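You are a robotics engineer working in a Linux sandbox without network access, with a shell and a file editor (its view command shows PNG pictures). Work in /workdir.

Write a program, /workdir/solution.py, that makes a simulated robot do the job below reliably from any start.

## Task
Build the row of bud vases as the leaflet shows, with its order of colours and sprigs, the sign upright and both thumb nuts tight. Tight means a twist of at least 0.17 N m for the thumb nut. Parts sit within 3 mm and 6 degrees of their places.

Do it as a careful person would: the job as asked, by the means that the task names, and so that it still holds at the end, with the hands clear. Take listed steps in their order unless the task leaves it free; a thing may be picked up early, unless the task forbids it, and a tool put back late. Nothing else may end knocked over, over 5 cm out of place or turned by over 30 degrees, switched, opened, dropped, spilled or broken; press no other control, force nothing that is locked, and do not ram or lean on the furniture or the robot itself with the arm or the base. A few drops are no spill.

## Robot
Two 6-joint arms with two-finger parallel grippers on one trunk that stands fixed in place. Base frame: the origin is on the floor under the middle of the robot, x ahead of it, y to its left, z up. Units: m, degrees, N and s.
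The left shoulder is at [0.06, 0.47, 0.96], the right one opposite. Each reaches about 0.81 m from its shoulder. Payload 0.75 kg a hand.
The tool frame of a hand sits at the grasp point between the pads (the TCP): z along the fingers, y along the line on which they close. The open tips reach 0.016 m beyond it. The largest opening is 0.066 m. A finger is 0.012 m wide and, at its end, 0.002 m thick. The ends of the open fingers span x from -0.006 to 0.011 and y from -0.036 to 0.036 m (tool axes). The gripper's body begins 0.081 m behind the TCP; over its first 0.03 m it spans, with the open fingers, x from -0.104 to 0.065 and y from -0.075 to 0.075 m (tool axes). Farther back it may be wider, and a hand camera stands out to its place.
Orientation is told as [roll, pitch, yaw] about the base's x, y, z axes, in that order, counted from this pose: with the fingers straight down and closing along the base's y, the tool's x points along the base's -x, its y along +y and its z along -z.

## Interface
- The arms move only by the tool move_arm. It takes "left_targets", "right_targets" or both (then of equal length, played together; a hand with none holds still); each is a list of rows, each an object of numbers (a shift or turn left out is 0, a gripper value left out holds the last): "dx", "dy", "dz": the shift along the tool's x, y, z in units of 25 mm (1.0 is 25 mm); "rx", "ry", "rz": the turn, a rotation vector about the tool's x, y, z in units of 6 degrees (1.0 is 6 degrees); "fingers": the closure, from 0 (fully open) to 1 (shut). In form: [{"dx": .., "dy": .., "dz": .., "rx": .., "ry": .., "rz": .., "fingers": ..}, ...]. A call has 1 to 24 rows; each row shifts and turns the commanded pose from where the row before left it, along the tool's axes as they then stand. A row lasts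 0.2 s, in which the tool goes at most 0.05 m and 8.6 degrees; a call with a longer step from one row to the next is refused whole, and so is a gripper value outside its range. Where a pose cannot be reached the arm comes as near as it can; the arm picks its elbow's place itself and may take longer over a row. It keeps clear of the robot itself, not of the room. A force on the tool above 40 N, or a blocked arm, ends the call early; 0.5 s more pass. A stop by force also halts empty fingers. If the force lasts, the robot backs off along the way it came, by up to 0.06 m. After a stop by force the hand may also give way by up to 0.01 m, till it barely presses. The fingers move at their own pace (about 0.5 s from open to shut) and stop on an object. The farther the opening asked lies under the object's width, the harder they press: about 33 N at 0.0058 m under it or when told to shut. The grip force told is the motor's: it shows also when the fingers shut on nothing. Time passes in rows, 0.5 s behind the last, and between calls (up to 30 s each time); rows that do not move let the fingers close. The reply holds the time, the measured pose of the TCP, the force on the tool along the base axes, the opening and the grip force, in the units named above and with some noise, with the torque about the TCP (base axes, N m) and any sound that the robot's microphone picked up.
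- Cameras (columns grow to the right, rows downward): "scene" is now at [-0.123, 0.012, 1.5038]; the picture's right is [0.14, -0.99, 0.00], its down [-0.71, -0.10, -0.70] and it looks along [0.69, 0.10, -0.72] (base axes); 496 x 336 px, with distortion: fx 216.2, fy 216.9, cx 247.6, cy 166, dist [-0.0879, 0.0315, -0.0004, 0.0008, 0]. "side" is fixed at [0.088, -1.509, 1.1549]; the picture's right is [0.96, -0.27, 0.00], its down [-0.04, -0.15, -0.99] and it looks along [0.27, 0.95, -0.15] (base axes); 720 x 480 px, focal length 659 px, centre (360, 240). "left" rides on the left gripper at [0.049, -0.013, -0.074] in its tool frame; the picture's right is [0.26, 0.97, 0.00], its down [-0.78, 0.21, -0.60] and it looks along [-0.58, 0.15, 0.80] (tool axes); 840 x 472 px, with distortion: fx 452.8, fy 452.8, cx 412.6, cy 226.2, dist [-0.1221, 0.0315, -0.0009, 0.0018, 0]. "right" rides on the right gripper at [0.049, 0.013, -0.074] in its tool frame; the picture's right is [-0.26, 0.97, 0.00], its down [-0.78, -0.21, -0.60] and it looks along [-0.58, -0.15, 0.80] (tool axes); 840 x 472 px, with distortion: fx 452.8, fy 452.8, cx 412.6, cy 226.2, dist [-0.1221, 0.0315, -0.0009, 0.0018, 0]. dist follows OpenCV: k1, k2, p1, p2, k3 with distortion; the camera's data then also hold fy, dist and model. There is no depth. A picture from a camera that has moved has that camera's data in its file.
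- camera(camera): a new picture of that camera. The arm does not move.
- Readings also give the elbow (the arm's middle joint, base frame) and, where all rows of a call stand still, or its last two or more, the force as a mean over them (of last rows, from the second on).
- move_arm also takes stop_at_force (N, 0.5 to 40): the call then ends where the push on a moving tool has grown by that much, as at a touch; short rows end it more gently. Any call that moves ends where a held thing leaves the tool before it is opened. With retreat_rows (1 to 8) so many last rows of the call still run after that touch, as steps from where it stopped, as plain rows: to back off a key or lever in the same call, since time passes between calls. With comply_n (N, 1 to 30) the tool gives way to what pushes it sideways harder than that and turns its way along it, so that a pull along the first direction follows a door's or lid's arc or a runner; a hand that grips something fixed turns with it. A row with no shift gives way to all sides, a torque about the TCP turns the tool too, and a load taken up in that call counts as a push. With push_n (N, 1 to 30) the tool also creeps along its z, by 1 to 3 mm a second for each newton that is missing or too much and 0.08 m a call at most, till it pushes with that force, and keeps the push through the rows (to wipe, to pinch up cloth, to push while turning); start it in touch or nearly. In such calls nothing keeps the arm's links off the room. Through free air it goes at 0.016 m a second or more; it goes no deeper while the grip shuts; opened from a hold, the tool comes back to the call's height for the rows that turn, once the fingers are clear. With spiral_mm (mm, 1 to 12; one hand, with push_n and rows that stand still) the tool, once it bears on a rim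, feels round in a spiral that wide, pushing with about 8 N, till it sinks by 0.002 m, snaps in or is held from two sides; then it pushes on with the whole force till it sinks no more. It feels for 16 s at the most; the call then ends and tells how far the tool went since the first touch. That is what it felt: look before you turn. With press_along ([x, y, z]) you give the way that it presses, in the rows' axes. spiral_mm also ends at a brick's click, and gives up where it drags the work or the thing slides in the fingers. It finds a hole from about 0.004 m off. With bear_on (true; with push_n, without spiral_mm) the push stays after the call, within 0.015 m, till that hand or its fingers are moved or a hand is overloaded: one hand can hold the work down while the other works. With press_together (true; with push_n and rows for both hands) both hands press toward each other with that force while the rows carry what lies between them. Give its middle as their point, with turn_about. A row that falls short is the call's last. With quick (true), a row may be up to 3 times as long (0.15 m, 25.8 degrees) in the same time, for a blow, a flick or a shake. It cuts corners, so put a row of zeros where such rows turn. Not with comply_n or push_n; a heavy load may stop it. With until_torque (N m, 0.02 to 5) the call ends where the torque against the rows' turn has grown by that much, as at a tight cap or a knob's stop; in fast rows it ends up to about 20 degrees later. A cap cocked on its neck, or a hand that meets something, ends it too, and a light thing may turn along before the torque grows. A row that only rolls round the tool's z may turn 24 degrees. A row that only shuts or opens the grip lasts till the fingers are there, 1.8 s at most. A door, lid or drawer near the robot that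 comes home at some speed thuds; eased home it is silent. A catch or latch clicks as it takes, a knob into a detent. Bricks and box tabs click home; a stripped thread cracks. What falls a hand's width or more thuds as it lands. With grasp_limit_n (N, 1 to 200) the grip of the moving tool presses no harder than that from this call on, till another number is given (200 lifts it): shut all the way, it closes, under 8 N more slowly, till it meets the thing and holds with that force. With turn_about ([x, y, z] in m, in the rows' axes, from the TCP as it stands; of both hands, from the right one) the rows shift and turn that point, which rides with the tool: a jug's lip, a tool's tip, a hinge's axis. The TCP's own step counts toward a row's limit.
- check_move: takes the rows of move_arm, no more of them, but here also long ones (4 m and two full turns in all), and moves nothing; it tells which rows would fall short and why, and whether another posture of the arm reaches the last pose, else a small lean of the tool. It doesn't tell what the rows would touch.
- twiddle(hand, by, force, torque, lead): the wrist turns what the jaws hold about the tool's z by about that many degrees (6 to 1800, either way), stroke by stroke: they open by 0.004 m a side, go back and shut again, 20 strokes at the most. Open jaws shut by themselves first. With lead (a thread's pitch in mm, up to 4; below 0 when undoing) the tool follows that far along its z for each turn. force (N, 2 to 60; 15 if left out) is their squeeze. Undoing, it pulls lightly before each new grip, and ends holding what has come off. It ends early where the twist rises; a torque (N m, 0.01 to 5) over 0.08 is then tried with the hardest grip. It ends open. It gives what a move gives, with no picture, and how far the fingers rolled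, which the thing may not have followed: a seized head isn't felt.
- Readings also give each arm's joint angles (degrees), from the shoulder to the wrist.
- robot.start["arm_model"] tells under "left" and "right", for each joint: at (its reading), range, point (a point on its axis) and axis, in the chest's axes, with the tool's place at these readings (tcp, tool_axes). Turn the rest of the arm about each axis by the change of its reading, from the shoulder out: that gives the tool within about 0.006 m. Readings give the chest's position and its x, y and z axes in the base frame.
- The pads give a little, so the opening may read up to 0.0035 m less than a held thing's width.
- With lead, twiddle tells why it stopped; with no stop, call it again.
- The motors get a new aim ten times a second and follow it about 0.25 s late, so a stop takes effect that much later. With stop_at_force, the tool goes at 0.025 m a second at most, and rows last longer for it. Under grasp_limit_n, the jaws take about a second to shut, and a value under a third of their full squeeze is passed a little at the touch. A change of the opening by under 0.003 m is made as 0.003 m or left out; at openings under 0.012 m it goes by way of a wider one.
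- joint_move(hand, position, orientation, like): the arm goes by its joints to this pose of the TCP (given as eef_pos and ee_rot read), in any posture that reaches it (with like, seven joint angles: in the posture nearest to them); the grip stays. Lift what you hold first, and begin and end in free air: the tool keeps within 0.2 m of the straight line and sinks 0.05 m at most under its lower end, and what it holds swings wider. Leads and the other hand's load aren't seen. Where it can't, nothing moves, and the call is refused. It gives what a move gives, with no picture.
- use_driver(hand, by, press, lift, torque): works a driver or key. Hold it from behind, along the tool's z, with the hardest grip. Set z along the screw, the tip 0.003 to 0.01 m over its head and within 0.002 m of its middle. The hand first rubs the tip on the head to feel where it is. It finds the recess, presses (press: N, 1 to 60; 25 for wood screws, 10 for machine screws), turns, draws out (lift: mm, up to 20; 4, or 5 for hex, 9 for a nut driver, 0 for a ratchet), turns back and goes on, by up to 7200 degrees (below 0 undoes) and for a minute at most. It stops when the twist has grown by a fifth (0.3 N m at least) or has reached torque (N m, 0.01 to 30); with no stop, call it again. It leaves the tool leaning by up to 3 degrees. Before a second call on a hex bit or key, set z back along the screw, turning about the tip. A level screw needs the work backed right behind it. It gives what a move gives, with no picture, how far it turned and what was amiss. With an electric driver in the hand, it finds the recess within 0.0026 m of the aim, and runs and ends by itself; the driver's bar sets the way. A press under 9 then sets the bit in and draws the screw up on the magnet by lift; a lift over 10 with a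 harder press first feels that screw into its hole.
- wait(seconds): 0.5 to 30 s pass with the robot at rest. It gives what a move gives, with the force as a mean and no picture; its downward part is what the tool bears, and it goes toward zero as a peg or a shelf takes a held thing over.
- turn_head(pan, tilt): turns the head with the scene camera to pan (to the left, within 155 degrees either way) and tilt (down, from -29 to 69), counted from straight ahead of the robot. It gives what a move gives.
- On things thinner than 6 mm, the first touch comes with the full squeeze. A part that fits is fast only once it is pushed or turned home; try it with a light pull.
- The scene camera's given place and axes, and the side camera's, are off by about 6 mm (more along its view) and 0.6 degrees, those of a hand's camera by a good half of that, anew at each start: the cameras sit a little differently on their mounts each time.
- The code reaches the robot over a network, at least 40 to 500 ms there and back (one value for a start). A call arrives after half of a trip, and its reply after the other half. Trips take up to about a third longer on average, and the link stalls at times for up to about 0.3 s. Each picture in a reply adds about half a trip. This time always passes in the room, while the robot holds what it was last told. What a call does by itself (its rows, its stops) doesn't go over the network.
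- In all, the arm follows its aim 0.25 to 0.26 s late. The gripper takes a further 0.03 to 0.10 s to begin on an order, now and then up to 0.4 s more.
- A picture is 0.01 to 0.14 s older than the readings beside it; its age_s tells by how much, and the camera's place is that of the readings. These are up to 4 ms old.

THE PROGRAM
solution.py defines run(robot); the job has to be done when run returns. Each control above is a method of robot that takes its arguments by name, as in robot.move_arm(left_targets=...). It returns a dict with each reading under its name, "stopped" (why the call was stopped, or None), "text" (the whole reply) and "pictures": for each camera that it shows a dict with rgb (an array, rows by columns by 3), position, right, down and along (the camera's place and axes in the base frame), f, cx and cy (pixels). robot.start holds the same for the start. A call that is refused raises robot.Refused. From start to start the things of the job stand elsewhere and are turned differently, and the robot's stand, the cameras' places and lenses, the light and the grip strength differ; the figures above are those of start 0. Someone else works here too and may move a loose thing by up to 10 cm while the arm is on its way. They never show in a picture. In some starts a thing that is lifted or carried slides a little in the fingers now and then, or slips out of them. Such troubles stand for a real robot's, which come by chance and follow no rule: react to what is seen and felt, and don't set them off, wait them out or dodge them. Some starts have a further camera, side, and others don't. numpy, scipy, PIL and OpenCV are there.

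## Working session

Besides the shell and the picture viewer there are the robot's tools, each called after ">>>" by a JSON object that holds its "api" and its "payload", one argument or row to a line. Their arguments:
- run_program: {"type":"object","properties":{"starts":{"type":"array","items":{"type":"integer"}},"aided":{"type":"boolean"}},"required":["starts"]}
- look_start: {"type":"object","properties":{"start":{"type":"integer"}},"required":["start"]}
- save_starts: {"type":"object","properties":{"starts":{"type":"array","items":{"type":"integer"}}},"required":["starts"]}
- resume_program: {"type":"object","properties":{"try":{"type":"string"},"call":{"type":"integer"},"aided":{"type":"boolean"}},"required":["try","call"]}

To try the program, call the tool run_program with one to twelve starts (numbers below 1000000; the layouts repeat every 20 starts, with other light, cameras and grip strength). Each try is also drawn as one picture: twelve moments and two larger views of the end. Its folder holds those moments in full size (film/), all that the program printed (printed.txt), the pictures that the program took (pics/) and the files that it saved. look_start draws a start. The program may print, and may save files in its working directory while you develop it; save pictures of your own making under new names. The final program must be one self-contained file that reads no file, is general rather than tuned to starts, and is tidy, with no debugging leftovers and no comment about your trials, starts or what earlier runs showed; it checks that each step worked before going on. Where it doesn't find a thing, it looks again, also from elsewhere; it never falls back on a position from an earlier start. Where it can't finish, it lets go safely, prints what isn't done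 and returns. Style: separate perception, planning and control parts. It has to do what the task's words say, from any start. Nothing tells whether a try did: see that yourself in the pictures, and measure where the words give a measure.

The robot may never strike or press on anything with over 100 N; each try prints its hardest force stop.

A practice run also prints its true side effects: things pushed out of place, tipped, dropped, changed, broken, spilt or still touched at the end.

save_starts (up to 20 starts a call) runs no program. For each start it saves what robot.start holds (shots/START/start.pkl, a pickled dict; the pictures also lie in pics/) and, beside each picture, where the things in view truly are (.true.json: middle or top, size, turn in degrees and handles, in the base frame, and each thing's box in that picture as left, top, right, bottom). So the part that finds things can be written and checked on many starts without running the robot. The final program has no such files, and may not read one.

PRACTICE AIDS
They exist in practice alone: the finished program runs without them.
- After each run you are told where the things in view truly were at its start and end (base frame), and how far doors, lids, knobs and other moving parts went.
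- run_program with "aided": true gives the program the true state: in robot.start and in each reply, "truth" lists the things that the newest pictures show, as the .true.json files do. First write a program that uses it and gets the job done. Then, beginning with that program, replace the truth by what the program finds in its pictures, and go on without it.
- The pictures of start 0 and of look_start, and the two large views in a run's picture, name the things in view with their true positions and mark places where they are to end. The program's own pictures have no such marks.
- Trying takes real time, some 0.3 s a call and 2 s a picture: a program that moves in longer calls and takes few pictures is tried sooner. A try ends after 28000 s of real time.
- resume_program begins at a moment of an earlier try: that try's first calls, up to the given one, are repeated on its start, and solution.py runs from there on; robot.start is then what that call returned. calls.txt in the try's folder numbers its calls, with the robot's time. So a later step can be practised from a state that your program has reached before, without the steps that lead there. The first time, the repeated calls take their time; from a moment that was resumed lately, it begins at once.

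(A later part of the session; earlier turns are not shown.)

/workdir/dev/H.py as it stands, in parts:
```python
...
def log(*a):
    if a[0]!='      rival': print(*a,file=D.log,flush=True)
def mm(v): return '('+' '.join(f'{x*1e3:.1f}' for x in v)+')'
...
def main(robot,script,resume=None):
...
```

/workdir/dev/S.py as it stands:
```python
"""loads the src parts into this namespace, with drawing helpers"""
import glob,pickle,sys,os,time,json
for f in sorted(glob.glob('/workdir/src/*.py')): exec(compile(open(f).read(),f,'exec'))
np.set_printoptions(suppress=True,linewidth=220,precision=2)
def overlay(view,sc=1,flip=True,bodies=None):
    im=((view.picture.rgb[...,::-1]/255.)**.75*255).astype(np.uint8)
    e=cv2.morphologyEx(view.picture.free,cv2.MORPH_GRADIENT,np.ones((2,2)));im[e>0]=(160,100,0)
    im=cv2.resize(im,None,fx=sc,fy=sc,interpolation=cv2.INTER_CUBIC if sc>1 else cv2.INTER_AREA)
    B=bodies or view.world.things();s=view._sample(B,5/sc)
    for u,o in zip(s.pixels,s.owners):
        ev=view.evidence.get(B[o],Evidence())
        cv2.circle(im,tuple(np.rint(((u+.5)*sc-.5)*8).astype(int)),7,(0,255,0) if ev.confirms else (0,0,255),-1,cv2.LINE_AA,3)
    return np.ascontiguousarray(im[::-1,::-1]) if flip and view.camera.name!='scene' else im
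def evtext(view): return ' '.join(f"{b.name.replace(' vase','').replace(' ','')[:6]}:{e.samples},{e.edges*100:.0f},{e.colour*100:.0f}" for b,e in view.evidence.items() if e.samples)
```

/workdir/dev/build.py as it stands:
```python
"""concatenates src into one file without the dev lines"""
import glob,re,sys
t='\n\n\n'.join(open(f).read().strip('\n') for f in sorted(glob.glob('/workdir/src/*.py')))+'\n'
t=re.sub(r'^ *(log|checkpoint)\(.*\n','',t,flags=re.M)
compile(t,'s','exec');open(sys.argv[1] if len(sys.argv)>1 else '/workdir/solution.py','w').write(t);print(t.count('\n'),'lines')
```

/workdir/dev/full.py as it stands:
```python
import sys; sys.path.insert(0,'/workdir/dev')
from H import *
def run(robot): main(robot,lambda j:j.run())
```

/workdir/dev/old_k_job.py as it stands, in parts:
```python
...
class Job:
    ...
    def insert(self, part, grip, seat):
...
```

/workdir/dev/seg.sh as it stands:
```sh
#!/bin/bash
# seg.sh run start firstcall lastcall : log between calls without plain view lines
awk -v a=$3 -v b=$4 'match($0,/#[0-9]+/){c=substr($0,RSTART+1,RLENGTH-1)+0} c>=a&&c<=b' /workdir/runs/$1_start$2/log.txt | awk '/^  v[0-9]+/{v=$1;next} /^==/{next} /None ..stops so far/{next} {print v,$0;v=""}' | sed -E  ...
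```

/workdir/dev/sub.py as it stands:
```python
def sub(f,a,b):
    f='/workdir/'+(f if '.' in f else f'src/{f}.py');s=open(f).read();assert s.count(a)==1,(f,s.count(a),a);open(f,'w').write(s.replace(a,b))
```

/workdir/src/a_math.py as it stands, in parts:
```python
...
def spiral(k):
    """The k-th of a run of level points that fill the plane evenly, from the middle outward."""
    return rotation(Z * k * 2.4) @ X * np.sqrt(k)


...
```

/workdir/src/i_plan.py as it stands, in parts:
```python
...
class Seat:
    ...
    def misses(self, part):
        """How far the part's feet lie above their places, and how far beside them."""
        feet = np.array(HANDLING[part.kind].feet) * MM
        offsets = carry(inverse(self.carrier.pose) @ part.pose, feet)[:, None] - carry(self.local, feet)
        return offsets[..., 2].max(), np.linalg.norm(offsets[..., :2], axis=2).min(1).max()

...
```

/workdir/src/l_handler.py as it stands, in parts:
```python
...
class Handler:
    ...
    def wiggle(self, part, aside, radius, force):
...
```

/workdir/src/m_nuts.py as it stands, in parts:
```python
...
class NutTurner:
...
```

>>> {"api": "resume_program", "payload": {
  "try": "037_start182",
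  "call": 437
}}

```text
start 182: the program ran to its end; ended at 1155 s after 67 calls; force stops 0; side effects: none; picture: runs/043_start182/film.png
truly, at the start (base frame, m): vase stand base middle [0.457, 0.022, 0.761], turned -90.0 degrees; square post middle [0.492, -0.243, 0.799], turned -90.0 degrees; square post middle [0.492, -0.323, 0.799], turned -90.0 degrees; red bud vase middle [0.582, 0.277, 0.796], turned -90.0 degrees; money plant sprig middle [0.656, -0.235, 0.835], turned -90.0 degrees; orange bud vase middle [0.497, 0.277, 0.796], turned -40.0 degrees; yellow silk flower middle [0.58, -0.231, 0.824], turned -90.0 degrees; white bud vase middle [0.582, 0.342, 0.796], turned 10.0 degrees; money plant sprig middle [0.656, -0.295, 0.835], turned -90.0 degrees; green bud vase middle [0.497, 0.407, 0.796], turned 60.0 degrees; yellow silk flower middle [0.58, -0.291, 0.824], turned -90.0 degrees; blue bud vase middle [0.582, 0.407, 0.796], turned 110.0 degrees; money plant sprig middle [0.656, -0.355, 0.835], turned -90.0 degrees; purple bud vase middle [0.497, 0.342, 0.796], turned 160.0 degrees; yellow silk flower middle [0.58, -0.351, 0.824], turned -90.0 degrees; neck rail middle [0.587, 0.022, 0.768], turned -90.0 degrees
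truly, at the end (base frame, m): vase stand base middle [0.458, 0.022, 0.761], turned -90.0 degrees; square post middle [0.47, 0.199, 0.805], turned 89.0 degrees; square post middle [0.469, -0.155, 0.805], turned -92.0 degrees; red bud vase middle [0.469, 0.157, 0.811], turned -126.0 degrees; money plant sprig middle [0.656, -0.235, 0.835], turned -90.0 degrees; orange bud vase middle [0.471, 0.103, 0.811], turned -56.0 degrees; yellow silk flower middle [0.58, -0.23, 0.824], turned -90.0 degrees; white bud vase middle [0.469, 0.048, 0.811], turned -22.0 degrees; money plant sprig middle [0.656, -0.295, 0.835], turned -90.0 degrees; green bud vase middle [0.469, -0.004, 0.811], turned 50.0 degrees; yellow silk flower middle [0.58, -0.29, 0.824], turned -90.0 degrees; blue bud vase middle [0.47, -0.059, 0.811], turned 95.0 degrees; money plant sprig middle [0.656, -0.355, 0.835], turned -90.0 degrees; purple bud vase middle [0.47, -0.114, 0.811], turned -172.0 degrees; yellow silk flower middle [0.58, -0.35, 0.824], turned -90.0 degrees; neck rail middle [0.469, 0.022, 0.843], turned -90.0 degrees
CAUGHT
```

```bash
cd /workdir; bash dev/seg.sh 043 182 0 2000 110 | tail -n +6 | tr '\n' ';'
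```

```text
v118 hold 0.0216 (-2.5 -0.5 -0.3)(-0.1 -0.1 0.2) nut:105,80,30 post:17,54,59; in (1.1 1.2); hop (1.6 1.3); hop (1.0 1.8); hop (1.4 1.4); hop (0.9 3.0); hop (1.1 0.8); hop (1.0 3.5); hop (-0.0 2.6); on stud (-0.0 2.2);v119 stroke (5.8 1.4) (1.7 0.1 19.8) 0.0228 rail (12.2 0.4 88.9)(-0.0 0.1 0.1);v120 stroke (5.3 1.2) (0.3 0.1 20.0) 0.023 rail (12.1 0.1 88.9)(-0.0 0.1 0.1);v121 stroke (4.3 1.3) (2.0 0.0 19.5) 0.0218 rail (11.9 0.3 88.8)(-0.0 0.1 0.1);v123 gap (3.6 1.2); end call 504 t 1154.8;
```

```bash
cd /workdir; python3 - <<'E'
import sys;sys.path.insert(0,'dev')
from sub import sub
sub('m_nuts','(0.8 + 0.03 * k)','(0.8 + 0.02 * k)')
E
cat > solution.py <<'E'
import sys; sys.path.insert(0,'/workdir/dev')
from H import *
def feel(s):
    for k in range(14):
        s.handler.hop(s.nut,spiral(k)*MM);log('   hop',mm(s.stud.misses(s.nut)),np.round(s.scout.link.readings['right_force']))
    s.handler.wiggle(s.nut,0,1.3*MM,2)
NutTurner._feel_for_thread=feel
def go(j):
    try: j.steps[0][1]();print('CAUGHT')
    except Setback as e: print('SETBACK',e)
def run(robot): main(robot,go,('037','s10'))
E
```

```text
(no output)
```

>>> {"api": "resume_program", "payload": {
  "try": "037_start182",
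  "call": 437
}}

```text
start 182: the program ran to its end; ended at 1204 s after 88 calls; force stops 0; side effects: none; picture: runs/044_start182/film.png
truly, at the start (base frame, m): vase stand base middle [0.457, 0.022, 0.761], turned -90.0 degrees; square post middle [0.492, -0.243, 0.799], turned -90.0 degrees; square post middle [0.492, -0.323, 0.799], turned -90.0 degrees; red bud vase middle [0.582, 0.277, 0.796], turned -90.0 degrees; money plant sprig middle [0.656, -0.235, 0.835], turned -90.0 degrees; orange bud vase middle [0.497, 0.277, 0.796], turned -40.0 degrees; yellow silk flower middle [0.58, -0.231, 0.824], turned -90.0 degrees; white bud vase middle [0.582, 0.342, 0.796], turned 10.0 degrees; money plant sprig middle [0.656, -0.295, 0.835], turned -90.0 degrees; green bud vase middle [0.497, 0.407, 0.796], turned 60.0 degrees; yellow silk flower middle [0.58, -0.291, 0.824], turned -90.0 degrees; blue bud vase middle [0.582, 0.407, 0.796], turned 110.0 degrees; money plant sprig middle [0.656, -0.355, 0.835], turned -90.0 degrees; purple bud vase middle [0.497, 0.342, 0.796], turned 160.0 degrees; yellow silk flower middle [0.58, -0.351, 0.824], turned -90.0 degrees; neck rail middle [0.587, 0.022, 0.768], turned -90.0 degrees
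truly, at the end (base frame, m): vase stand base middle [0.458, 0.022, 0.761], turned -90.0 degrees; square post middle [0.47, 0.2, 0.805], turned 90.0 degrees; square post middle [0.47, -0.155, 0.805], turned -92.0 degrees; red bud vase middle [0.469, 0.158, 0.811], turned -126.0 degrees; money plant sprig middle [0.656, -0.235, 0.835], turned -90.0 degrees; orange bud vase middle [0.471, 0.103, 0.811], turned -55.0 degrees; yellow silk flower middle [0.58, -0.23, 0.824], turned -90.0 degrees; white bud vase middle [0.47, 0.049, 0.811], turned -22.0 degrees; money plant sprig middle [0.656, -0.295, 0.835], turned -90.0 degrees; green bud vase middle [0.47, -0.004, 0.811], turned 50.0 degrees; yellow silk flower middle [0.58, -0.29, 0.824], turned -90.0 degrees; blue bud vase middle [0.471, -0.058, 0.811], turned 95.0 degrees; money plant sprig middle [0.656, -0.355, 0.835], turned -90.0 degrees; purple bud vase middle [0.471, -0.113, 0.811], turned -172.0 degrees; yellow silk flower middle [0.58, -0.35, 0.824], turned -90.0 degrees; neck rail middle [0.47, 0.023, 0.843], turned -90.0 degrees
CAUGHT
```

```bash
cd /workdir; bash dev/seg.sh 044 182 0 2000 110 | tail -n +6 | tr '\n' ';'
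```

```text
 at (3.4 0.2);v119 hold 0.0224 (2.2 -0.5 0.5)(0.3 1.9 0.1) nut:111,75,32 post:13,53,50; in (0.4 1.7); hop (0.8 0.3) [11. 9. -1.]; hop (0.5 0.8) [-1. -3. 5.]; hop (0.5 1.1) [7. 4. 8.]; hop (0.8 1.6) [-10. -8. 2.]; hop (0.7 1.0) [10. 8. 0.]; hop (0.5 1.1) [4. 3. 7.]; hop (0.7 1.9) [3. 1. 7.]; hop (0.8 1.1) [ 4. 4. -2.]; hop (0.7 3.1) [-10. -9. 1.]; hop (0.4 0.6) [3. 1. 6.]; hop (0.2 0.9) [2. 4. 7.]; hop (0.7 2.4) [-9. -8. 3.]; hop (0.4 2.0) [5. 5. 6.]; hop (0.6 2.5) [-11. -6. 2.]; on stud (0.5 1.1);v120 stroke (6.0 0.6) (1.0 0.3 19.8) 0.023 rail (11.4 0.0 88.8)(0.0 0.1 0.0);v121 stroke (5.2 0.6) (1.1 -0.9 20.0) 0.023 rail (11.2 -0.0 88.8)(0.0 0.1 -0.1);v122 stroke (4.3 0.7) (-0.2 -0.4 20.6) 0.0221 rail (11.7 -0.3 88.8)(0.0 0.1 0.1);v124 gap (3.6 0.6); end call 525 t 1203.5;
```

```bash
cd /workdir; python3 dev/build.py dev/built045.txt; cp dev/full.py solution.py; mkdir -p dev/snap/045; cp src/* dev/snap/045/; rm -rf runs/030_* runs/031_*/w*.gz runs/031_*/v*.jpg
```

```text
2435 lines
```

>>> {"api": "run_program", "payload": {
  "starts": [190,191,192,193,194,195,196,197,198,199,200,201]
}}

```text
start 190: the program ran to its end; ended at 2202 s after 867 calls; force stops 0; side effects: none; picture: runs/045_start190/film.png
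truly, at the start (base frame, m): vase stand base middle [0.457, 0.022, 0.761], turned -90.0 degrees; square post middle [0.492, -0.243, 0.799], turned -90.0 degrees; square post middle [0.492, -0.323, 0.799], turned -90.0 degrees; red bud vase middle [0.582, 0.277, 0.796], turned -90.0 degrees; money plant sprig middle [0.656, -0.235, 0.835], turned -90.0 degrees; orange bud vase middle [0.497, 0.277, 0.796], turned -40.0 degrees; yellow silk flower middle [0.58, -0.231, 0.824], turned -90.0 degrees; white bud vase middle [0.582, 0.342, 0.796], turned 10.0 degrees; money plant sprig middle [0.656, -0.295, 0.835], turned -90.0 degrees; green bud vase middle [0.497, 0.407, 0.796], turned 60.0 degrees; yellow silk flower middle [0.58, -0.291, 0.824], turned -90.0 degrees; blue bud vase middle [0.582, 0.407, 0.796], turned 110.0 degrees; money plant sprig middle [0.656, -0.355, 0.835], turned -90.0 degrees; purple bud vase middle [0.497, 0.342, 0.796], turned 160.0 degrees; yellow silk flower middle [0.58, -0.351, 0.824], turned -90.0 degrees; neck rail middle [0.587, 0.022, 0.768], turned -90.0 degrees
truly, at the end (base frame, m): vase stand base middle [0.458, 0.023, 0.761], turned -90.0 degrees; square post middle [0.469, 0.2, 0.805], turned 88.0 degrees; square post middle [0.471, -0.154, 0.805], turned -92.0 degrees; red bud vase middle [0.47, 0.158, 0.811], turned -132.0 degrees; money plant sprig middle [0.475, -0.065, 0.856], turned -63.0 degrees; orange bud vase middle [0.47, 0.104, 0.811], turned -70.0 degrees; yellow silk flower middle [0.472, -0.115, 0.845], turned -64.0 degrees; white bud vase middle [0.47, 0.05, 0.811], turned -36.0 degrees; money plant sprig middle [0.472, 0.042, 0.856], turned -87.0 degrees; green bud vase middle [0.469, -0.004, 0.811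], turned -32.0 degrees; yellow silk flower middle [0.471, -0.006, 0.845], turned 166.0 degrees; blue bud vase middle [0.47, -0.058, 0.811], turned 20.0 degrees; money plant sprig middle [0.467, 0.15, 0.856], turned -131.0 degrees; purple bud vase middle [0.47, -0.113, 0.811], turned 41.0 degrees; yellow silk flower middle [0.468, 0.102, 0.845], turned -162.0 degrees; neck rail middle [0.47, 0.023, 0.843], turned -90.0 degrees
a nut is tight: it took 0.26 N m
a nut is tight: it took 0.26 N m
place the flower sprig: the flower sprig is not quite where it was
done

start 191: the program ran to its end; ended at 1991 s after 890 calls; force stops 0; side effects: none; picture: runs/045_start191/film.png
truly, at the start (base frame, m): vase stand base middle [0.45, 0.024, 0.761], turned -90.0 degrees; square post middle [0.486, -0.241, 0.799], turned -90.0 degrees; square post middle [0.486, -0.321, 0.799], turned -90.0 degrees; red bud vase middle [0.575, 0.279, 0.796], turned -90.0 degrees; money plant sprig middle [0.65, -0.233, 0.835], turned -90.0 degrees; orange bud vase middle [0.49, 0.279, 0.796], turned -40.0 degrees; yellow silk flower middle [0.574, -0.228, 0.824], turned -90.0 degrees; white bud vase middle [0.575, 0.344, 0.796], turned 10.0 degrees; money plant sprig middle [0.65, -0.293, 0.835], turned -90.0 degrees; green bud vase middle [0.49, 0.409, 0.796], turned 60.0 degrees; yellow silk flower middle [0.574, -0.288, 0.824], turned -90.0 degrees; blue bud vase middle [0.575, 0.409, 0.796], turned 110.0 degrees; money plant sprig middle [0.65, -0.353, 0.835], turned -90.0 degrees; purple bud vase middle [0.49, 0.344, 0.796], turned 160.0 degrees; yellow silk flower middle [0.574, -0.348, 0.824], turned -90.0 degrees; neck rail middle [0.58, 0.024, 0.768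], turned -90.0 degrees
truly, at the end (base frame, m): vase stand base middle [0.448, 0.024, 0.761], turned -90.0 degrees; square post middle [0.46, 0.202, 0.805], turned 89.0 degrees; square post middle [0.46, -0.153, 0.805], turned -92.0 degrees; red bud vase middle [0.46, 0.159, 0.811], turned -115.0 degrees; money plant sprig middle [0.467, -0.059, 0.856], turned -46.0 degrees; orange bud vase middle [0.46, 0.106, 0.811], turned -57.0 degrees; yellow silk flower middle [0.46, -0.114, 0.845], turned -69.0 degrees; white bud vase middle [0.461, 0.051, 0.811], turned -21.0 degrees; money plant sprig middle [0.46, 0.043, 0.856], turned -90.0 degrees; green bud vase middle [0.461, -0.003, 0.811], turned 51.0 degrees; yellow silk flower middle [0.463, -0.005, 0.845], turned 169.0 degrees; blue bud vase middle [0.46, -0.057, 0.811], turned 81.0 degrees; money plant sprig middle [0.459, 0.151, 0.856], turned -133.0 degrees; purple bud vase middle [0.46, -0.111, 0.811], turned 160.0 degrees; yellow silk flower middle [0.458, 0.104, 0.845], turned -164.0 degrees; neck rail middle [0.461, 0.024, 0.843], turned -90.0 degrees
a nut is tight: it took 0.24 N m
a nut is tight: it took 0.24 N m
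done

start 192: the program ran to its end; ended at 1878 s after 847 calls; force stops 0; side effects: none; picture: runs/045_start192/film.png
truly, at the start (base frame, m): vase stand base middle [0.448, 0.025, 0.761], turned -90.0 degrees; square post middle [0.483, -0.24, 0.799], turned -90.0 degrees; square post middle [0.483, -0.32, 0.799], turned -90.0 degrees; red bud vase middle [0.573, 0.28, 0.796], turned -90.0 degrees; money plant sprig middle [0.646, -0.233, 0.835], turned -90.0 degrees; orange bud vase middle [0.488, 0.28, 0.796], turned -40.0 degrees; yellow silk flower middle [0.571, -0.228, 0.824], turned -90.0 degrees; white bud vase middle [0.573, 0.345, 0.796], turned 10.0 degrees; money plant sprig middle [0.646, -0.293, 0.835], turned -90.0 degrees; green bud vase middle [0.488, 0.41, 0.796], turned 60.0 degrees; yellow silk flower middle [0.571, -0.288, 0.824], turned -90.0 degrees; blue bud vase middle [0.573, 0.41, 0.796], turned 110.0 degrees; money plant sprig middle [0.646, -0.353, 0.835], turned -90.0 degrees; purple bud vase middle [0.488, 0.345, 0.796], turned 160.0 degrees; yellow silk flower middle [0.571, -0.348, 0.824], turned -90.0 degrees; neck rail middle [0.578, 0.025, 0.768], turned -90.0 degrees
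truly, at the end (base frame, m): vase stand base middle [0.445, 0.025, 0.761], turned -90.0 degrees; square post middle [0.458, 0.202, 0.805], turned 88.0 degrees; square post middle [0.457, -0.152, 0.805], turned -92.0 degrees; red bud vase middle [0.458, 0.16, 0.811], turned -133.0 degrees; money plant sprig middle [0.463, -0.056, 0.856], turned -54.0 degrees; orange bud vase middle [0.458, 0.106, 0.811], turned -56.0 degrees; yellow silk flower middle [0.458, -0.108, 0.845], turned -70.0 degrees; white bud vase middle [0.458, 0.052, 0.811], turned -35.0 degrees; money plant sprig middle [0.462, 0.045, 0.856], turned -85.0 degrees; green bud vase middle [0.458, -0.002, 0.811], turned 50.0 degrees; yellow silk flower middle [0.46, -0.004, 0.845], turned 160.0 degrees; blue bud vase middle [0.457, -0.056, 0.811], turned 82.0 degrees; money plant sprig middle [0.454, 0.153, 0.856], turned -131.0 degrees; purple bud vase middle [0.457, -0.11, 0.811], turned 159.0 degrees; yellow silk flower middle [0.459, 0.103, 0.845], turned -170.0 degrees; neck rail middle [0.457, 0.024, 0.843], turned -90.0 degrees
a nut is tight: it took 0.24 N m
a nut is tight: it took 0.24 N m
done

start 193: the program ran to its end; ended at 2100 s after 899 calls; force stops 0; side effects: none; picture: runs/045_start193/film.png
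truly, at the start (base frame, m): vase stand base middle [0.457, 0.022, 0.761], turned -90.0 degrees; square post middle [0.492, -0.243, 0.799], turned -90.0 degrees; square post middle [0.492, -0.323, 0.799], turned -90.0 degrees; red bud vase middle [0.582, 0.277, 0.796], turned -90.0 degrees; money plant sprig middle [0.656, -0.235, 0.835], turned -90.0 degrees; orange bud vase middle [0.497, 0.277, 0.796], turned -40.0 degrees; yellow silk flower middle [0.58, -0.231, 0.824], turned -90.0 degrees; white bud vase middle [0.582, 0.342, 0.796], turned 10.0 degrees; money plant sprig middle [0.656, -0.295, 0.835], turned -90.0 degrees; green bud vase middle [0.497, 0.407, 0.796], turned 60.0 degrees; yellow silk flower middle [0.58, -0.291, 0.824], turned -90.0 degrees; blue bud vase middle [0.582, 0.407, 0.796], turned 110.0 degrees; money plant sprig middle [0.656, -0.355, 0.835], turned -90.0 degrees; purple bud vase middle [0.497, 0.342, 0.796], turned 160.0 degrees; yellow silk flower middle [0.58, -0.351, 0.824], turned -90.0 degrees; neck rail middle [0.587, 0.022, 0.768], turned -90.0 degrees
truly, at the end (base frame, m): vase stand base middle [0.456, 0.022, 0.761], turned -90.0 degrees; square post middle [0.468, 0.199, 0.805], turned 88.0 degrees; square post middle [0.468, -0.156, 0.805], turned -91.0 degrees; red bud vase middle [0.469, 0.157, 0.811], turned -107.0 degrees; money plant sprig middle [0.466, -0.058, 0.856], turned -180.0 degrees; orange bud vase middle [0.469, 0.102, 0.811], turned -55.0 degrees; yellow silk flower middle [0.464, -0.112, 0.845], turned -68.0 degrees; white bud vase middle [0.468, 0.049, 0.811], turned -36.0 degrees; money plant sprig middle [0.466, 0.042, 0.856], turned -134.0 degrees; green bud vase middle [0.468, -0.006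, 0.811], turned 46.0 degrees; yellow silk flower middle [0.471, -0.007, 0.845], turned 163.0 degrees; blue bud vase middle [0.468, -0.059, 0.811], turned 80.0 degrees; money plant sprig middle [0.466, 0.149, 0.856], turned -133.0 degrees; purple bud vase middle [0.467, -0.113, 0.811], turned -171.0 degrees; yellow silk flower middle [0.466, 0.102, 0.845], turned -170.0 degrees; neck rail middle [0.469, 0.021, 0.843], turned -90.0 degrees
start the left nut: not seen where expected: nut
a nut is tight: it took 0.22 N m
a nut is tight: it took 0.26 N m
done

start 194: the program ran to its end; ended at 2224 s after 896 calls; force stops 0; side effects: none; picture: runs/045_start194/film.png
truly, at the start (base frame, m): vase stand base middle [0.457, 0.022, 0.761], turned -90.0 degrees; square post middle [0.492, -0.243, 0.799], turned -90.0 degrees; square post middle [0.492, -0.323, 0.799], turned -90.0 degrees; red bud vase middle [0.582, 0.277, 0.796], turned -90.0 degrees; money plant sprig middle [0.656, -0.235, 0.835], turned -90.0 degrees; orange bud vase middle [0.497, 0.277, 0.796], turned -40.0 degrees; yellow silk flower middle [0.58, -0.231, 0.824], turned -90.0 degrees; white bud vase middle [0.582, 0.342, 0.796], turned 10.0 degrees; money plant sprig middle [0.656, -0.295, 0.835], turned -90.0 degrees; green bud vase middle [0.497, 0.407, 0.796], turned 60.0 degrees; yellow silk flower middle [0.58, -0.291, 0.824], turned -90.0 degrees; blue bud vase middle [0.582, 0.407, 0.796], turned 110.0 degrees; money plant sprig middle [0.656, -0.355, 0.835], turned -90.0 degrees; purple bud vase middle [0.497, 0.342, 0.796], turned 160.0 degrees; yellow silk flower middle [0.58, -0.351, 0.824], turned -90.0 degrees; neck rail middle [0.587, 0.022, 0.768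], turned -90.0 degrees
truly, at the end (base frame, m): vase stand base middle [0.456, 0.023, 0.761], turned -90.0 degrees; square post middle [0.468, 0.2, 0.805], turned 88.0 degrees; square post middle [0.468, -0.154, 0.805], turned -92.0 degrees; red bud vase middle [0.467, 0.158, 0.811], turned -133.0 degrees; money plant sprig middle [0.462, -0.061, 0.856], turned 176.0 degrees; orange bud vase middle [0.469, 0.104, 0.811], turned -66.0 degrees; yellow silk flower middle [0.467, -0.114, 0.845], turned -70.0 degrees; white bud vase middle [0.469, 0.05, 0.811], turned -36.0 degrees; money plant sprig middle [0.467, 0.042, 0.856], turned -131.0 degrees; green bud vase middle [0.468, -0.004, 0.811], turned -36.0 degrees; yellow silk flower middle [0.469, -0.002, 0.845], turned 165.0 degrees; blue bud vase middle [0.469, -0.058, 0.811], turned 4.0 degrees; money plant sprig middle [0.462, 0.152, 0.856], turned -140.0 degrees; purple bud vase middle [0.469, -0.112, 0.811], turned 44.0 degrees; yellow silk flower middle [0.47, 0.101, 0.845], turned -164.0 degrees; neck rail middle [0.468, 0.022, 0.843], turned -90.0 degrees
a nut is tight: it took 0.24 N m
a nut is tight: it took 0.26 N m
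done

start 195: the program ran to its end; ended at 4901 s after 1640 calls; force stops 0; side effects: none; picture: runs/045_start195/film.png
truly, at the start (base frame, m): vase stand base middle [0.457, 0.022, 0.761], turned -90.0 degrees; square post middle [0.492, -0.243, 0.799], turned -90.0 degrees; square post middle [0.492, -0.323, 0.799], turned -90.0 degrees; red bud vase middle [0.582, 0.277, 0.796], turned -90.0 degrees; money plant sprig middle [0.656, -0.235, 0.835], turned -90.0 degrees; orange bud vase middle [0.497, 0.277, 0.796], turned -40.0 degrees; yellow silk flower middle [0.58, -0.23, 0.824], turned -90.0 degrees; white bud vase middle [0.582, 0.342, 0.796], turned 10.0 degrees; money plant sprig middle [0.656, -0.295, 0.835], turned -90.0 degrees; green bud vase middle [0.497, 0.407, 0.796], turned 60.0 degrees; yellow silk flower middle [0.58, -0.29, 0.824], turned -90.0 degrees; blue bud vase middle [0.582, 0.407, 0.796], turned 110.0 degrees; money plant sprig middle [0.656, -0.355, 0.835], turned -90.0 degrees; purple bud vase middle [0.497, 0.342, 0.796], turned 160.0 degrees; yellow silk flower middle [0.58, -0.35, 0.824], turned -90.0 degrees; neck rail middle [0.587, 0.022, 0.768], turned -90.0 degrees
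truly, at the end (base frame, m): vase stand base middle [0.457, 0.021, 0.761], turned -90.0 degrees; square post middle [0.47, 0.198, 0.805], turned 87.0 degrees; square post middle [0.469, -0.156, 0.805], turned -93.0 degrees; red bud vase middle [0.47, 0.156, 0.811], turned -116.0 degrees; money plant sprig middle [0.476, -0.065, 0.855], turned -49.0 degrees; orange bud vase middle [0.47, 0.103, 0.811], turned -69.0 degrees; yellow silk flower middle [0.469, -0.116, 0.845], turned -69.0 degrees; white bud vase middle [0.47, 0.049, 0.811], turned -49.0 degrees; money plant sprig middle [0.471, 0.047, 0.856], turned -93.0 degrees; green bud vase middle [0.47, -0.005, 0.811], turned -34.0 degrees; yellow silk flower middle [0.467, -0.005, 0.845], turned 156.0 degrees; blue bud vase middle [0.47, -0.06, 0.811], turned 2.0 degrees; money plant sprig middle [0.468, 0.149, 0.856], turned -139.0 degrees; purple bud vase middle [0.469, -0.113, 0.811], turned 39.0 degrees; yellow silk flower middle [0.473, 0.101, 0.845], turned -176.0 degrees; neck rail middle [0.47, 0.021, 0.843], turned -90.0 degrees
a nut is tight: it took 0.24 N m
a nut is tight: it took 0.26 N m
check the whole: the flower sprig is not quite where it was
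check the whole: the flower sprig is nowhere to be seen
check the whole: the flower sprig is nowhere to be seen
check the whole: the flower sprig is nowhere to be seen
check the whole: the flower sprig is nowhere to be seen
check the whole: the flower sprig is nowhere to be seen
check the whole: the flower sprig is nowhere to be seen
check the whole: the flower sprig is nowhere to be seen
check the whole: the flower sprig is nowhere to be seen
NOT DONE: check the whole

start 196: the program ran to its end; ended at 2675 s after 1213 calls; force stops 0; side effects: none; picture: runs/045_start196/film.png
truly, at the start (base frame, m): vase stand base middle [0.449, 0.017, 0.761], turned -91.0 degrees; square post middle [0.481, -0.248, 0.799], turned -91.0 degrees; square post middle [0.479, -0.328, 0.799], turned -91.0 degrees; red bud vase middle [0.578, 0.27, 0.796], turned -91.0 degrees; money plant sprig middle [0.644, -0.243, 0.835], turned -91.0 degrees; orange bud vase middle [0.493, 0.272, 0.796], turned -41.0 degrees; yellow silk flower middle [0.568, -0.237, 0.824], turned -91.0 degrees; white bud vase middle [0.579, 0.335, 0.796], turned 9.0 degrees; money plant sprig middle [0.643, -0.303, 0.835], turned -91.0 degrees; green bud vase middle [0.495, 0.401, 0.796], turned 59.0 degrees; yellow silk flower middle [0.568, -0.297, 0.824], turned -91.0 degrees; blue bud vase middle [0.579, 0.4, 0.796], turned 109.0 degrees; money plant sprig middle [0.643, -0.363, 0.835], turned -91.0 degrees; purple bud vase middle [0.494, 0.336, 0.796], turned 159.0 degrees; yellow silk flower middle [0.567, -0.357, 0.824], turned -91.0 degrees; neck rail middle [0.579, 0.015, 0.768], turned -91.0 degrees
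truly, at the end (base frame, m): vase stand base middle [0.449, 0.018, 0.761], turned -91.0 degrees; square post middle [0.464, 0.195, 0.805], turned 87.0 degrees; square post middle [0.458, -0.159, 0.805], turned -93.0 degrees; red bud vase middle [0.464, 0.152, 0.811], turned -126.0 degrees; money plant sprig middle [0.467, -0.067, 0.856], turned -54.0 degrees; orange bud vase middle [0.463, 0.099, 0.811], turned -57.0 degrees; yellow silk flower middle [0.459, -0.115, 0.845], turned -72.0 degrees; white bud vase middle [0.462, 0.045, 0.811], turned -38.0 degrees; money plant sprig middle [0.466, 0.038, 0.856], turned -84.0 degrees; green bud vase middle [0.461, -0.01, 0.811], turned 51.0 degrees; yellow silk flower middle [0.458, -0.009, 0.845], turned 154.0 degrees; blue bud vase middle [0.46, -0.063, 0.811], turned 82.0 degrees; money plant sprig middle [0.46, 0.145, 0.856], turned -141.0 degrees; purple bud vase middle [0.459, -0.117, 0.811], turned -172.0 degrees; yellow silk flower middle [0.466, 0.1, 0.845], turned -170.0 degrees; neck rail middle [0.462, 0.017, 0.843], turned -91.0 degrees
place the white vase: stopped in row 4 (left hand): the held thing left the tool
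place the blue vase: stopped in row 4 (left hand): the held thing left the tool
start the left nut: not seen where expected: nut
a nut is tight: it took 0.24 N m
tighten the left nut: the nut is not tight, and is seen 0.6 mm above the rail
tighten the left nut: the nut is not tight, and is seen 0.6 mm above the rail
tighten the left nut: stopped in row 18 (left hand): the held thing left the tool
tighten the left nut: stopped in row 24 (left hand): the held thing left the tool
a nut is tight: it took 0.26 N m
done

start 197: the program ran to its end; ended at 2109 s after 861 calls; force stops 0; side effects: none; picture: runs/045_start197/film.png
truly, at the start (base frame, m): vase stand base middle [0.441, 0.018, 0.761], turned -89.0 degrees; square post middle [0.48, -0.246, 0.799], turned -89.0 degrees; square post middle [0.481, -0.326, 0.799], turned -89.0 degrees; red bud vase middle [0.562, 0.275, 0.796], turned -89.0 degrees; money plant sprig middle [0.643, -0.236, 0.835], turned -89.0 degrees; orange bud vase middle [0.477, 0.274, 0.796], turned -39.0 degrees; yellow silk flower middle [0.567, -0.233, 0.824], turned -89.0 degrees; white bud vase middle [0.561, 0.34, 0.796], turned 11.0 degrees; money plant sprig middle [0.644, -0.296, 0.835], turned -89.0 degrees; green bud vase middle [0.475, 0.404, 0.796], turned 61.0 degrees; yellow silk flower middle [0.568, -0.293, 0.824], turned -89.0 degrees; blue bud vase middle [0.56, 0.405, 0.796], turned 111.0 degrees; money plant sprig middle [0.645, -0.356, 0.835], turned -89.0 degrees; purple bud vase middle [0.476, 0.339, 0.796], turned 161.0 degrees; yellow silk flower middle [0.569, -0.353, 0.824], turned -89.0 degrees; neck rail middle [0.571, 0.02, 0.768], turned -89.0 degrees
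truly, at the end (base frame, m): vase stand base middle [0.44, 0.017, 0.761], turned -90.0 degrees; square post middle [0.451, 0.194, 0.805], turned 88.0 degrees; square post middle [0.454, -0.16, 0.805], turned -92.0 degrees; red bud vase middle [0.451, 0.153, 0.811], turned -110.0 degrees; money plant sprig middle [0.446, -0.066, 0.856], turned 170.0 degrees; orange bud vase middle [0.452, 0.098, 0.811], turned -64.0 degrees; yellow silk flower middle [0.456, -0.117, 0.845], turned -66.0 degrees; white bud vase middle [0.453, 0.045, 0.811], turned -36.0 degrees; money plant sprig middle [0.453, 0.041, 0.856], turned -138.0 degrees; green bud vase middle [0.452, -0.009, 0.811], turned 55.0 degrees; yellow silk flower middle [0.45, -0.007, 0.845], turned 151.0 degrees; blue bud vase middle [0.454, -0.063, 0.811], turned 95.0 degrees; money plant sprig middle [0.448, 0.146, 0.856], turned -139.0 degrees; purple bud vase middle [0.453, -0.117, 0.811], turned 179.0 degrees; yellow silk flower middle [0.453, 0.095, 0.845], turned -171.0 degrees; neck rail middle [0.453, 0.017, 0.843], turned -90.0 degrees
start the right nut: not seen where expected: nut
a nut is tight: it took 0.26 N m
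a nut is tight: it took 0.26 N m
done

start 198: the program ran to its end; ended at 2030 s after 873 calls; force stops 0; side effects: none; picture: runs/045_start198/film.png
truly, at the start (base frame, m): vase stand base middle [0.457, 0.022, 0.761], turned -90.0 degrees; square post middle [0.492, -0.243, 0.799], turned -90.0 degrees; square post middle [0.492, -0.323, 0.799], turned -90.0 degrees; red bud vase middle [0.582, 0.277, 0.796], turned -90.0 degrees; money plant sprig middle [0.656, -0.235, 0.835], turned -90.0 degrees; orange bud vase middle [0.497, 0.277, 0.796], turned -40.0 degrees; yellow silk flower middle [0.58, -0.231, 0.824], turned -90.0 degrees; white bud vase middle [0.582, 0.342, 0.796], turned 10.0 degrees; money plant sprig middle [0.656, -0.295, 0.835], turned -90.0 degrees; green bud vase middle [0.497, 0.407, 0.796], turned 60.0 degrees; yellow silk flower middle [0.58, -0.291, 0.824], turned -90.0 degrees; blue bud vase middle [0.582, 0.407, 0.796], turned 110.0 degrees; money plant sprig middle [0.656, -0.355, 0.835], turned -90.0 degrees; purple bud vase middle [0.497, 0.342, 0.796], turned 160.0 degrees; yellow silk flower middle [0.58, -0.351, 0.824], turned -90.0 degrees; neck rail middle [0.587, 0.022, 0.768], turned -90.0 degrees
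truly, at the end (base frame, m): vase stand base middle [0.456, 0.024, 0.761], turned -90.0 degrees; square post middle [0.468, 0.201, 0.805], turned 89.0 degrees; square post middle [0.469, -0.154, 0.805], turned -92.0 degrees; red bud vase middle [0.468, 0.158, 0.811], turned -115.0 degrees; money plant sprig middle [0.475, -0.062, 0.856], turned -57.0 degrees; orange bud vase middle [0.467, 0.104, 0.811], turned -69.0 degrees; yellow silk flower middle [0.466, -0.11, 0.845], turned -66.0 degrees; white bud vase middle [0.469, 0.051, 0.811], turned -36.0 degrees; money plant sprig middle [0.473, 0.045, 0.856], turned -82.0 degrees; green bud vase middle [0.468, -0.003, 0.811], turned -31.0 degrees; yellow silk flower middle [0.468, -0.001, 0.845], turned 160.0 degrees; blue bud vase middle [0.469, -0.057, 0.811], turned 16.0 degrees; money plant sprig middle [0.467, 0.151, 0.856], turned -132.0 degrees; purple bud vase middle [0.468, -0.111, 0.811], turned 42.0 degrees; yellow silk flower middle [0.468, 0.102, 0.845], turned -167.0 degrees; neck rail middle [0.468, 0.023, 0.843], turned -90.0 degrees
a nut is tight: it took 0.24 N m
a nut is tight: it took 0.26 N m
place the flower sprig: not seen where expected: flower sprig
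done

start 199: the program ran to its end; ended at 1862 s after 818 calls; force stops 0; side effects: none; picture: runs/045_start199/film.png
truly, at the start (base frame, m): vase stand base middle [0.457, 0.022, 0.761], turned -90.0 degrees; square post middle [0.492, -0.243, 0.799], turned -90.0 degrees; square post middle [0.492, -0.323, 0.799], turned -90.0 degrees; red bud vase middle [0.582, 0.277, 0.796], turned -90.0 degrees; money plant sprig middle [0.656, -0.235, 0.835], turned -90.0 degrees; orange bud vase middle [0.497, 0.277, 0.796], turned -40.0 degrees; yellow silk flower middle [0.58, -0.231, 0.824], turned -90.0 degrees; white bud vase middle [0.582, 0.342, 0.796], turned 10.0 degrees; money plant sprig middle [0.656, -0.295, 0.835], turned -90.0 degrees; green bud vase middle [0.497, 0.407, 0.796], turned 60.0 degrees; yellow silk flower middle [0.58, -0.291, 0.824], turned -90.0 degrees; blue bud vase middle [0.582, 0.407, 0.796], turned 110.0 degrees; money plant sprig middle [0.656, -0.355, 0.835], turned -90.0 degrees; purple bud vase middle [0.497, 0.342, 0.796], turned 160.0 degrees; yellow silk flower middle [0.58, -0.351, 0.824], turned -90.0 degrees; neck rail middle [0.587, 0.022, 0.768], turned -90.0 degrees
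truly, at the end (base frame, m): vase stand base middle [0.456, 0.022, 0.761], turned -90.0 degrees; square post middle [0.468, 0.199, 0.805], turned 88.0 degrees; square post middle [0.467, -0.155, 0.805], turned -93.0 degrees; red bud vase middle [0.468, 0.157, 0.811], turned -133.0 degrees; money plant sprig middle [0.475, -0.062, 0.856], turned -52.0 degrees; orange bud vase middle [0.468, 0.102, 0.811], turned -69.0 degrees; yellow silk flower middle [0.469, -0.115, 0.845], turned -66.0 degrees; white bud vase middle [0.468, 0.049, 0.811], turned -35.0 degrees; money plant sprig middle [0.472, 0.042, 0.856], turned -89.0 degrees; green bud vase middle [0.467, -0.005, 0.811], turned -31.0 degrees; yellow silk flower middle [0.468, -0.008, 0.845], turned 161.0 degrees; blue bud vase middle [0.468, -0.06, 0.811], turned 20.0 degrees; money plant sprig middle [0.465, 0.149, 0.856], turned -134.0 degrees; purple bud vase middle [0.467, -0.113, 0.811], turned 41.0 degrees; yellow silk flower middle [0.465, 0.103, 0.845], turned -167.0 degrees; neck rail middle [0.469, 0.021, 0.843], turned -90.0 degrees
a nut is tight: it took 0.24 N m
a nut is tight: it took 0.26 N m
done

start 200: the program ran to its end; ended at 1943 s after 859 calls; force stops 0; side effects: none; picture: runs/045_start200/film.png
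truly, at the start (base frame, m): vase stand base middle [0.457, 0.022, 0.761], turned -90.0 degrees; square post middle [0.492, -0.243, 0.799], turned -90.0 degrees; square post middle [0.492, -0.323, 0.799], turned -90.0 degrees; red bud vase middle [0.582, 0.277, 0.796], turned -90.0 degrees; money plant sprig middle [0.656, -0.235, 0.835], turned -90.0 degrees; orange bud vase middle [0.497, 0.277, 0.796], turned -40.0 degrees; yellow silk flower middle [0.58, -0.231, 0.824], turned -90.0 degrees; white bud vase middle [0.582, 0.342, 0.796], turned 10.0 degrees; money plant sprig middle [0.656, -0.295, 0.835], turned -90.0 degrees; green bud vase middle [0.497, 0.407, 0.796], turned 60.0 degrees; yellow silk flower middle [0.58, -0.291, 0.824], turned -90.0 degrees; blue bud vase middle [0.582, 0.407, 0.796], turned 110.0 degrees; money plant sprig middle [0.656, -0.355, 0.835], turned -90.0 degrees; purple bud vase middle [0.497, 0.342, 0.796], turned 160.0 degrees; yellow silk flower middle [0.58, -0.351, 0.824], turned -90.0 degrees; neck rail middle [0.587, 0.022, 0.768], turned -90.0 degrees
truly, at the end (base frame, m): vase stand base middle [0.456, 0.023, 0.761], turned -90.0 degrees; square post middle [0.468, 0.2, 0.805], turned 88.0 degrees; square post middle [0.468, -0.154, 0.805], turned -92.0 degrees; red bud vase middle [0.467, 0.158, 0.811], turned -133.0 degrees; money plant sprig middle [0.474, -0.062, 0.856], turned -53.0 degrees; orange bud vase middle [0.468, 0.104, 0.811], turned -57.0 degrees; yellow silk flower middle [0.468, -0.109, 0.845], turned -69.0 degrees; white bud vase middle [0.468, 0.049, 0.811], turned -36.0 degrees; money plant sprig middle [0.473, 0.046, 0.856], turned -86.0 degrees; green bud vase middle [0.468, -0.004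, 0.811], turned 51.0 degrees; yellow silk flower middle [0.47, -0.005, 0.845], turned 158.0 degrees; blue bud vase middle [0.467, -0.058, 0.811], turned 81.0 degrees; money plant sprig middle [0.465, 0.151, 0.856], turned -132.0 degrees; purple bud vase middle [0.468, -0.112, 0.811], turned -171.0 degrees; yellow silk flower middle [0.471, 0.105, 0.845], turned -173.0 degrees; neck rail middle [0.468, 0.022, 0.843], turned -90.0 degrees
a nut is tight: it took 0.26 N m
a nut is tight: it took 0.26 N m
done

start 201: the program ran to its end; ended at 2219 s after 935 calls; force stops 0; side effects: none; picture: runs/045_start201/film.png
truly, at the start (base frame, m): vase stand base middle [0.457, 0.022, 0.761], turned -90.0 degrees; square post middle [0.492, -0.243, 0.799], turned -90.0 degrees; square post middle [0.492, -0.323, 0.799], turned -90.0 degrees; red bud vase middle [0.582, 0.277, 0.796], turned -90.0 degrees; money plant sprig middle [0.656, -0.235, 0.835], turned -90.0 degrees; orange bud vase middle [0.497, 0.277, 0.796], turned -40.0 degrees; yellow silk flower middle [0.58, -0.23, 0.824], turned -90.0 degrees; white bud vase middle [0.582, 0.342, 0.796], turned 10.0 degrees; money plant sprig middle [0.656, -0.295, 0.835], turned -90.0 degrees; green bud vase middle [0.497, 0.407, 0.796], turned 60.0 degrees; yellow silk flower middle [0.58, -0.29, 0.824], turned -90.0 degrees; blue bud vase middle [0.582, 0.407, 0.796], turned 110.0 degrees; money plant sprig middle [0.656, -0.355, 0.835], turned -90.0 degrees; purple bud vase middle [0.497, 0.342, 0.796], turned 160.0 degrees; yellow silk flower middle [0.58, -0.35, 0.824], turned -90.0 degrees; neck rail middle [0.587, 0.022, 0.768], turned -90.0 degrees
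truly, at the end (base frame, m): vase stand base middle [0.458, 0.022, 0.761], turned -90.0 degrees; square post middle [0.47, 0.199, 0.805], turned 87.0 degrees; square post middle [0.47, -0.155, 0.805], turned -92.0 degrees; red bud vase middle [0.47, 0.157, 0.811], turned -134.0 degrees; money plant sprig middle [0.463, -0.062, 0.856], turned 169.0 degrees; orange bud vase middle [0.471, 0.103, 0.811], turned -68.0 degrees; yellow silk flower middle [0.468, -0.111, 0.845], turned -66.0 degrees; white bud vase middle [0.471, 0.049, 0.811], turned -37.0 degrees; money plant sprig middle [0.467, 0.042, 0.856], turned -151.0 degrees; green bud vase middle [0.47, -0.005, 0.811], turned -35.0 degrees; yellow silk flower middle [0.473, -0.004, 0.845], turned 159.0 degrees; blue bud vase middle [0.471, -0.059, 0.811], turned 3.0 degrees; money plant sprig middle [0.469, 0.15, 0.856], turned -136.0 degrees; purple bud vase middle [0.47, -0.113, 0.811], turned 41.0 degrees; yellow silk flower middle [0.473, 0.104, 0.845], turned -168.0 degrees; neck rail middle [0.469, 0.022, 0.843], turned -90.0 degrees
a nut is tight: it took 0.24 N m
a nut is tight: it took 0.24 N m
done
```

```bash
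cd /workdir
awk '/^== s1 /{f=1} f' runs/045_start195/log.txt | head -32 | cut -c1-330; echo ------; awk '/^== s8 /{f=1} /^== s7 /{f=0} f' runs/045_start196/log.txt | grep -v "^  v" | sed -E 's/ +/ /g; s/the commanded pose.*//; s/ rail .*//; s/move_arm stopped in//;s/\(left hand\)//' | cut -c1-90 | tr '\n' ';'
```

```text
== s1 call 917 t 2092.6
  v212 #923 l flowe:34,16,14
  v213 #928 r 
final post(-0.1 0.6) nut(1.3 0.1) post(0.0 0.3) nut(0.8 0.1) vase(0.3 0.2) vase(0.2 0.1) vase(0.3 0.7) vase(0.3 0.5) vase(0.3 0.6) vase(0.5 0.7) sprig(-0.1 2.6) sprig(-0.1 1.2) sprig(-0.1 3.6) sprig(24.4 7.4) sprig(-0.3 1.6) sprig(0.0 2.0) sign(-0.3 0.4) rail(0.7 1.6)
flower sprig right tilt 68 (0.3 -1.0 108.0) (459.3 97.7 793.9) 
  v214 #931 r flowe:103,17,9
   MOVED (13.6 -21.4 0.6)(6.8 4.5 1.5)
SETBACK check the whole the flower sprig is not quite where it was 931
== x931 call 931 t 2146.7
  v215 #934 r 
  v216 #939 l 
  v217 #941 l 
  v218 #943 l flowe:61,32,19
  v219 #946 l flowe:107,40,18
  v220 #948 l flowe:98,12,16
  v221 #953 r flowe:133,8,16
  v222 #959 l 
  v223 #962 l 
  v224 #965 l flowe:112,25,17
  v225 #968 l 
  v226 #970 l 
  v227 #976 r flowe:35,19,13
  v228 #979 r flowe:143,3,8
  v229 #986 l 
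  v230 #989 l 
  v231 #994 r 
  v232 #999 l 
  v233 #1004 r 
  v234 #1007 r 
  v235 #1010 r 
  v236 #1013 r 
examined flower sprig (503.4 -141.5 743.1)(-57.5 66.8 66.4) [(20, 0.52, 0.2, 0.16), (54, 0.54, 0.28, 0.16), (11, 0.49, 0.5, 0.05)]
------
== s8 call 689 t 1563.6; stroke (3.6 0.2) (1.2 0.2 19.3) 0.0232; stroke (2.8 0.2) (0.6 -0.5 20.3) 0.0224; stroke (1.8 0.2) (1.5 -0.0 19.6) 0.023; stroke (1.0 0.2) (2.0 -0.0 19.4) 0.0232;#734  row 14 : the torque grew by the amount asked; ; stroke (0.3 0.2) (1.1 0.4 19.3) 0.0224; twists 0.26 False 0.32 0.12 0.0232; stroke (0.6 0.2) (0.7 0.3 19.6) 0.023; twists 0.26 False 0.32 0.12 0.0222; stroke (0.5 0.2) (-0.1 -0.2 19.3) 0.0232; twists 0.24 False 0.15 -0.02 0.0232; stroke (0.5 0.2) (0.8 0.1 19.5) 0.0226; twists 0.24 False 0.38 0.17 0.0232; stroke (0.5 0.1) (1.3 0.3 19.5) 0.0232; twists 0.22 False 0.32 0.12 0.0222; stroke (0.6 0.1) (1.3 -0.4 19.7) 0.0232; twists 0.22 False 0.19 0.02 0.0232; stroke (0.5 0.2) (0.6 0.0 20.1) 0.0224; twists 0.2 False 0.39 0.18 0.0232; stroke (0.5 0.2) (0.3 0.1 20.0) 0.0232; twists 0.2 False 0.28 0.09 0.0224; stroke (0.4 0.1) (0.6 0.1 19.1) 0.0232; twists 0.18 False 0.15 -0.02 0.0232; stroke (0.3 0.2) (1.7 -0.1 19.7) 0.0222; twists 0.18 False 0.37 0.16 0.0232; gap (0.6 0.2);SETBACK tighten the left nut the nut is not tight, and is seen 0.6 mm above the;== x818 call 818 t 1836.3; stroke (0.7 0.2) (0.5 0.2 19.5) 0.0234;#828  row 6 : the torque grew by the amount asked; ; stroke (0.6 0.3) (0.8 0.1 19.1) 0.0226; twists 0.26 False 0.38 0.17 0.023; stroke (0.5 0.3) (0.6 0.4 19.0) 0.0232; twists 0.26 False 0.31 0.11 0.0222; stroke (0.5 0.3) (1.2 -0.1 19.7) 0.023; twists 0.24 False 0.2 0.02 0.0232; stroke (0.5 0.4) (2.1 -0.2 20.3) 0.0222; twists 0.24 False 0.34 0.14 0.0232; stroke (0.3 0.4) (1.3 0.1 19.6) 0.0232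; twists 0.22 False 0.31 0.11 0.0222; stroke (0.4 0.4) (0.7 -0.3 19.4) 0.023; twists 0.22 False 0.22 0.04 0.0232; stroke (0.4 0.4) (1.3 0.1 19.1) 0.0226; twists 0.2 False 0.33 0.13 0.0232; stroke (0.5 0.4) (1.4 0.4 19.9) 0.0232; twists 0.2 False 0.41 0.19 0.0222; stroke (0.4 0.4) (1.0 -0.1 19.1) 0.023; twists 0.18 False 0.22 0.04 0.0232; stroke (0.3 0.4) (1.0 0.2 19.4) 0.0226; twists 0.18 False 0.31 0.11 0.023; gap (0.6 0.5);SETBACK tighten the left nut the nut is not tight, and is seen 0.6 mm above the;== x917 call 917 t 1987.2; stroke (0.8 0.5) (0.2 0.2 20.1) 0.0234;#929  row 18 : the held thing left the tool; ;SETBACK tighten the left nut stopped in row 18 : the held thing left the tool 930;== x930 call 930 t 2011.6; stroke (0.6 0.4) (1.8 -0.1 19.8) 0.0234;#945  row 24 : the held thing left the tool; ;SETBACK tighten the left nut stopped in row 24 : the held thing left the tool 946;== x946 call 946 t 2053.2; stroke (0.8 0.4) (2.9 -0.5 19.5) 0.0234; stroke (0.4 0.5) (0.7 0.4 18.2) 0.0219;#968  row 5 : the torque grew by the amount asked; ; twists 0.26 True 0.4 0.18 0.0219; gap (0.5 0.5);
```

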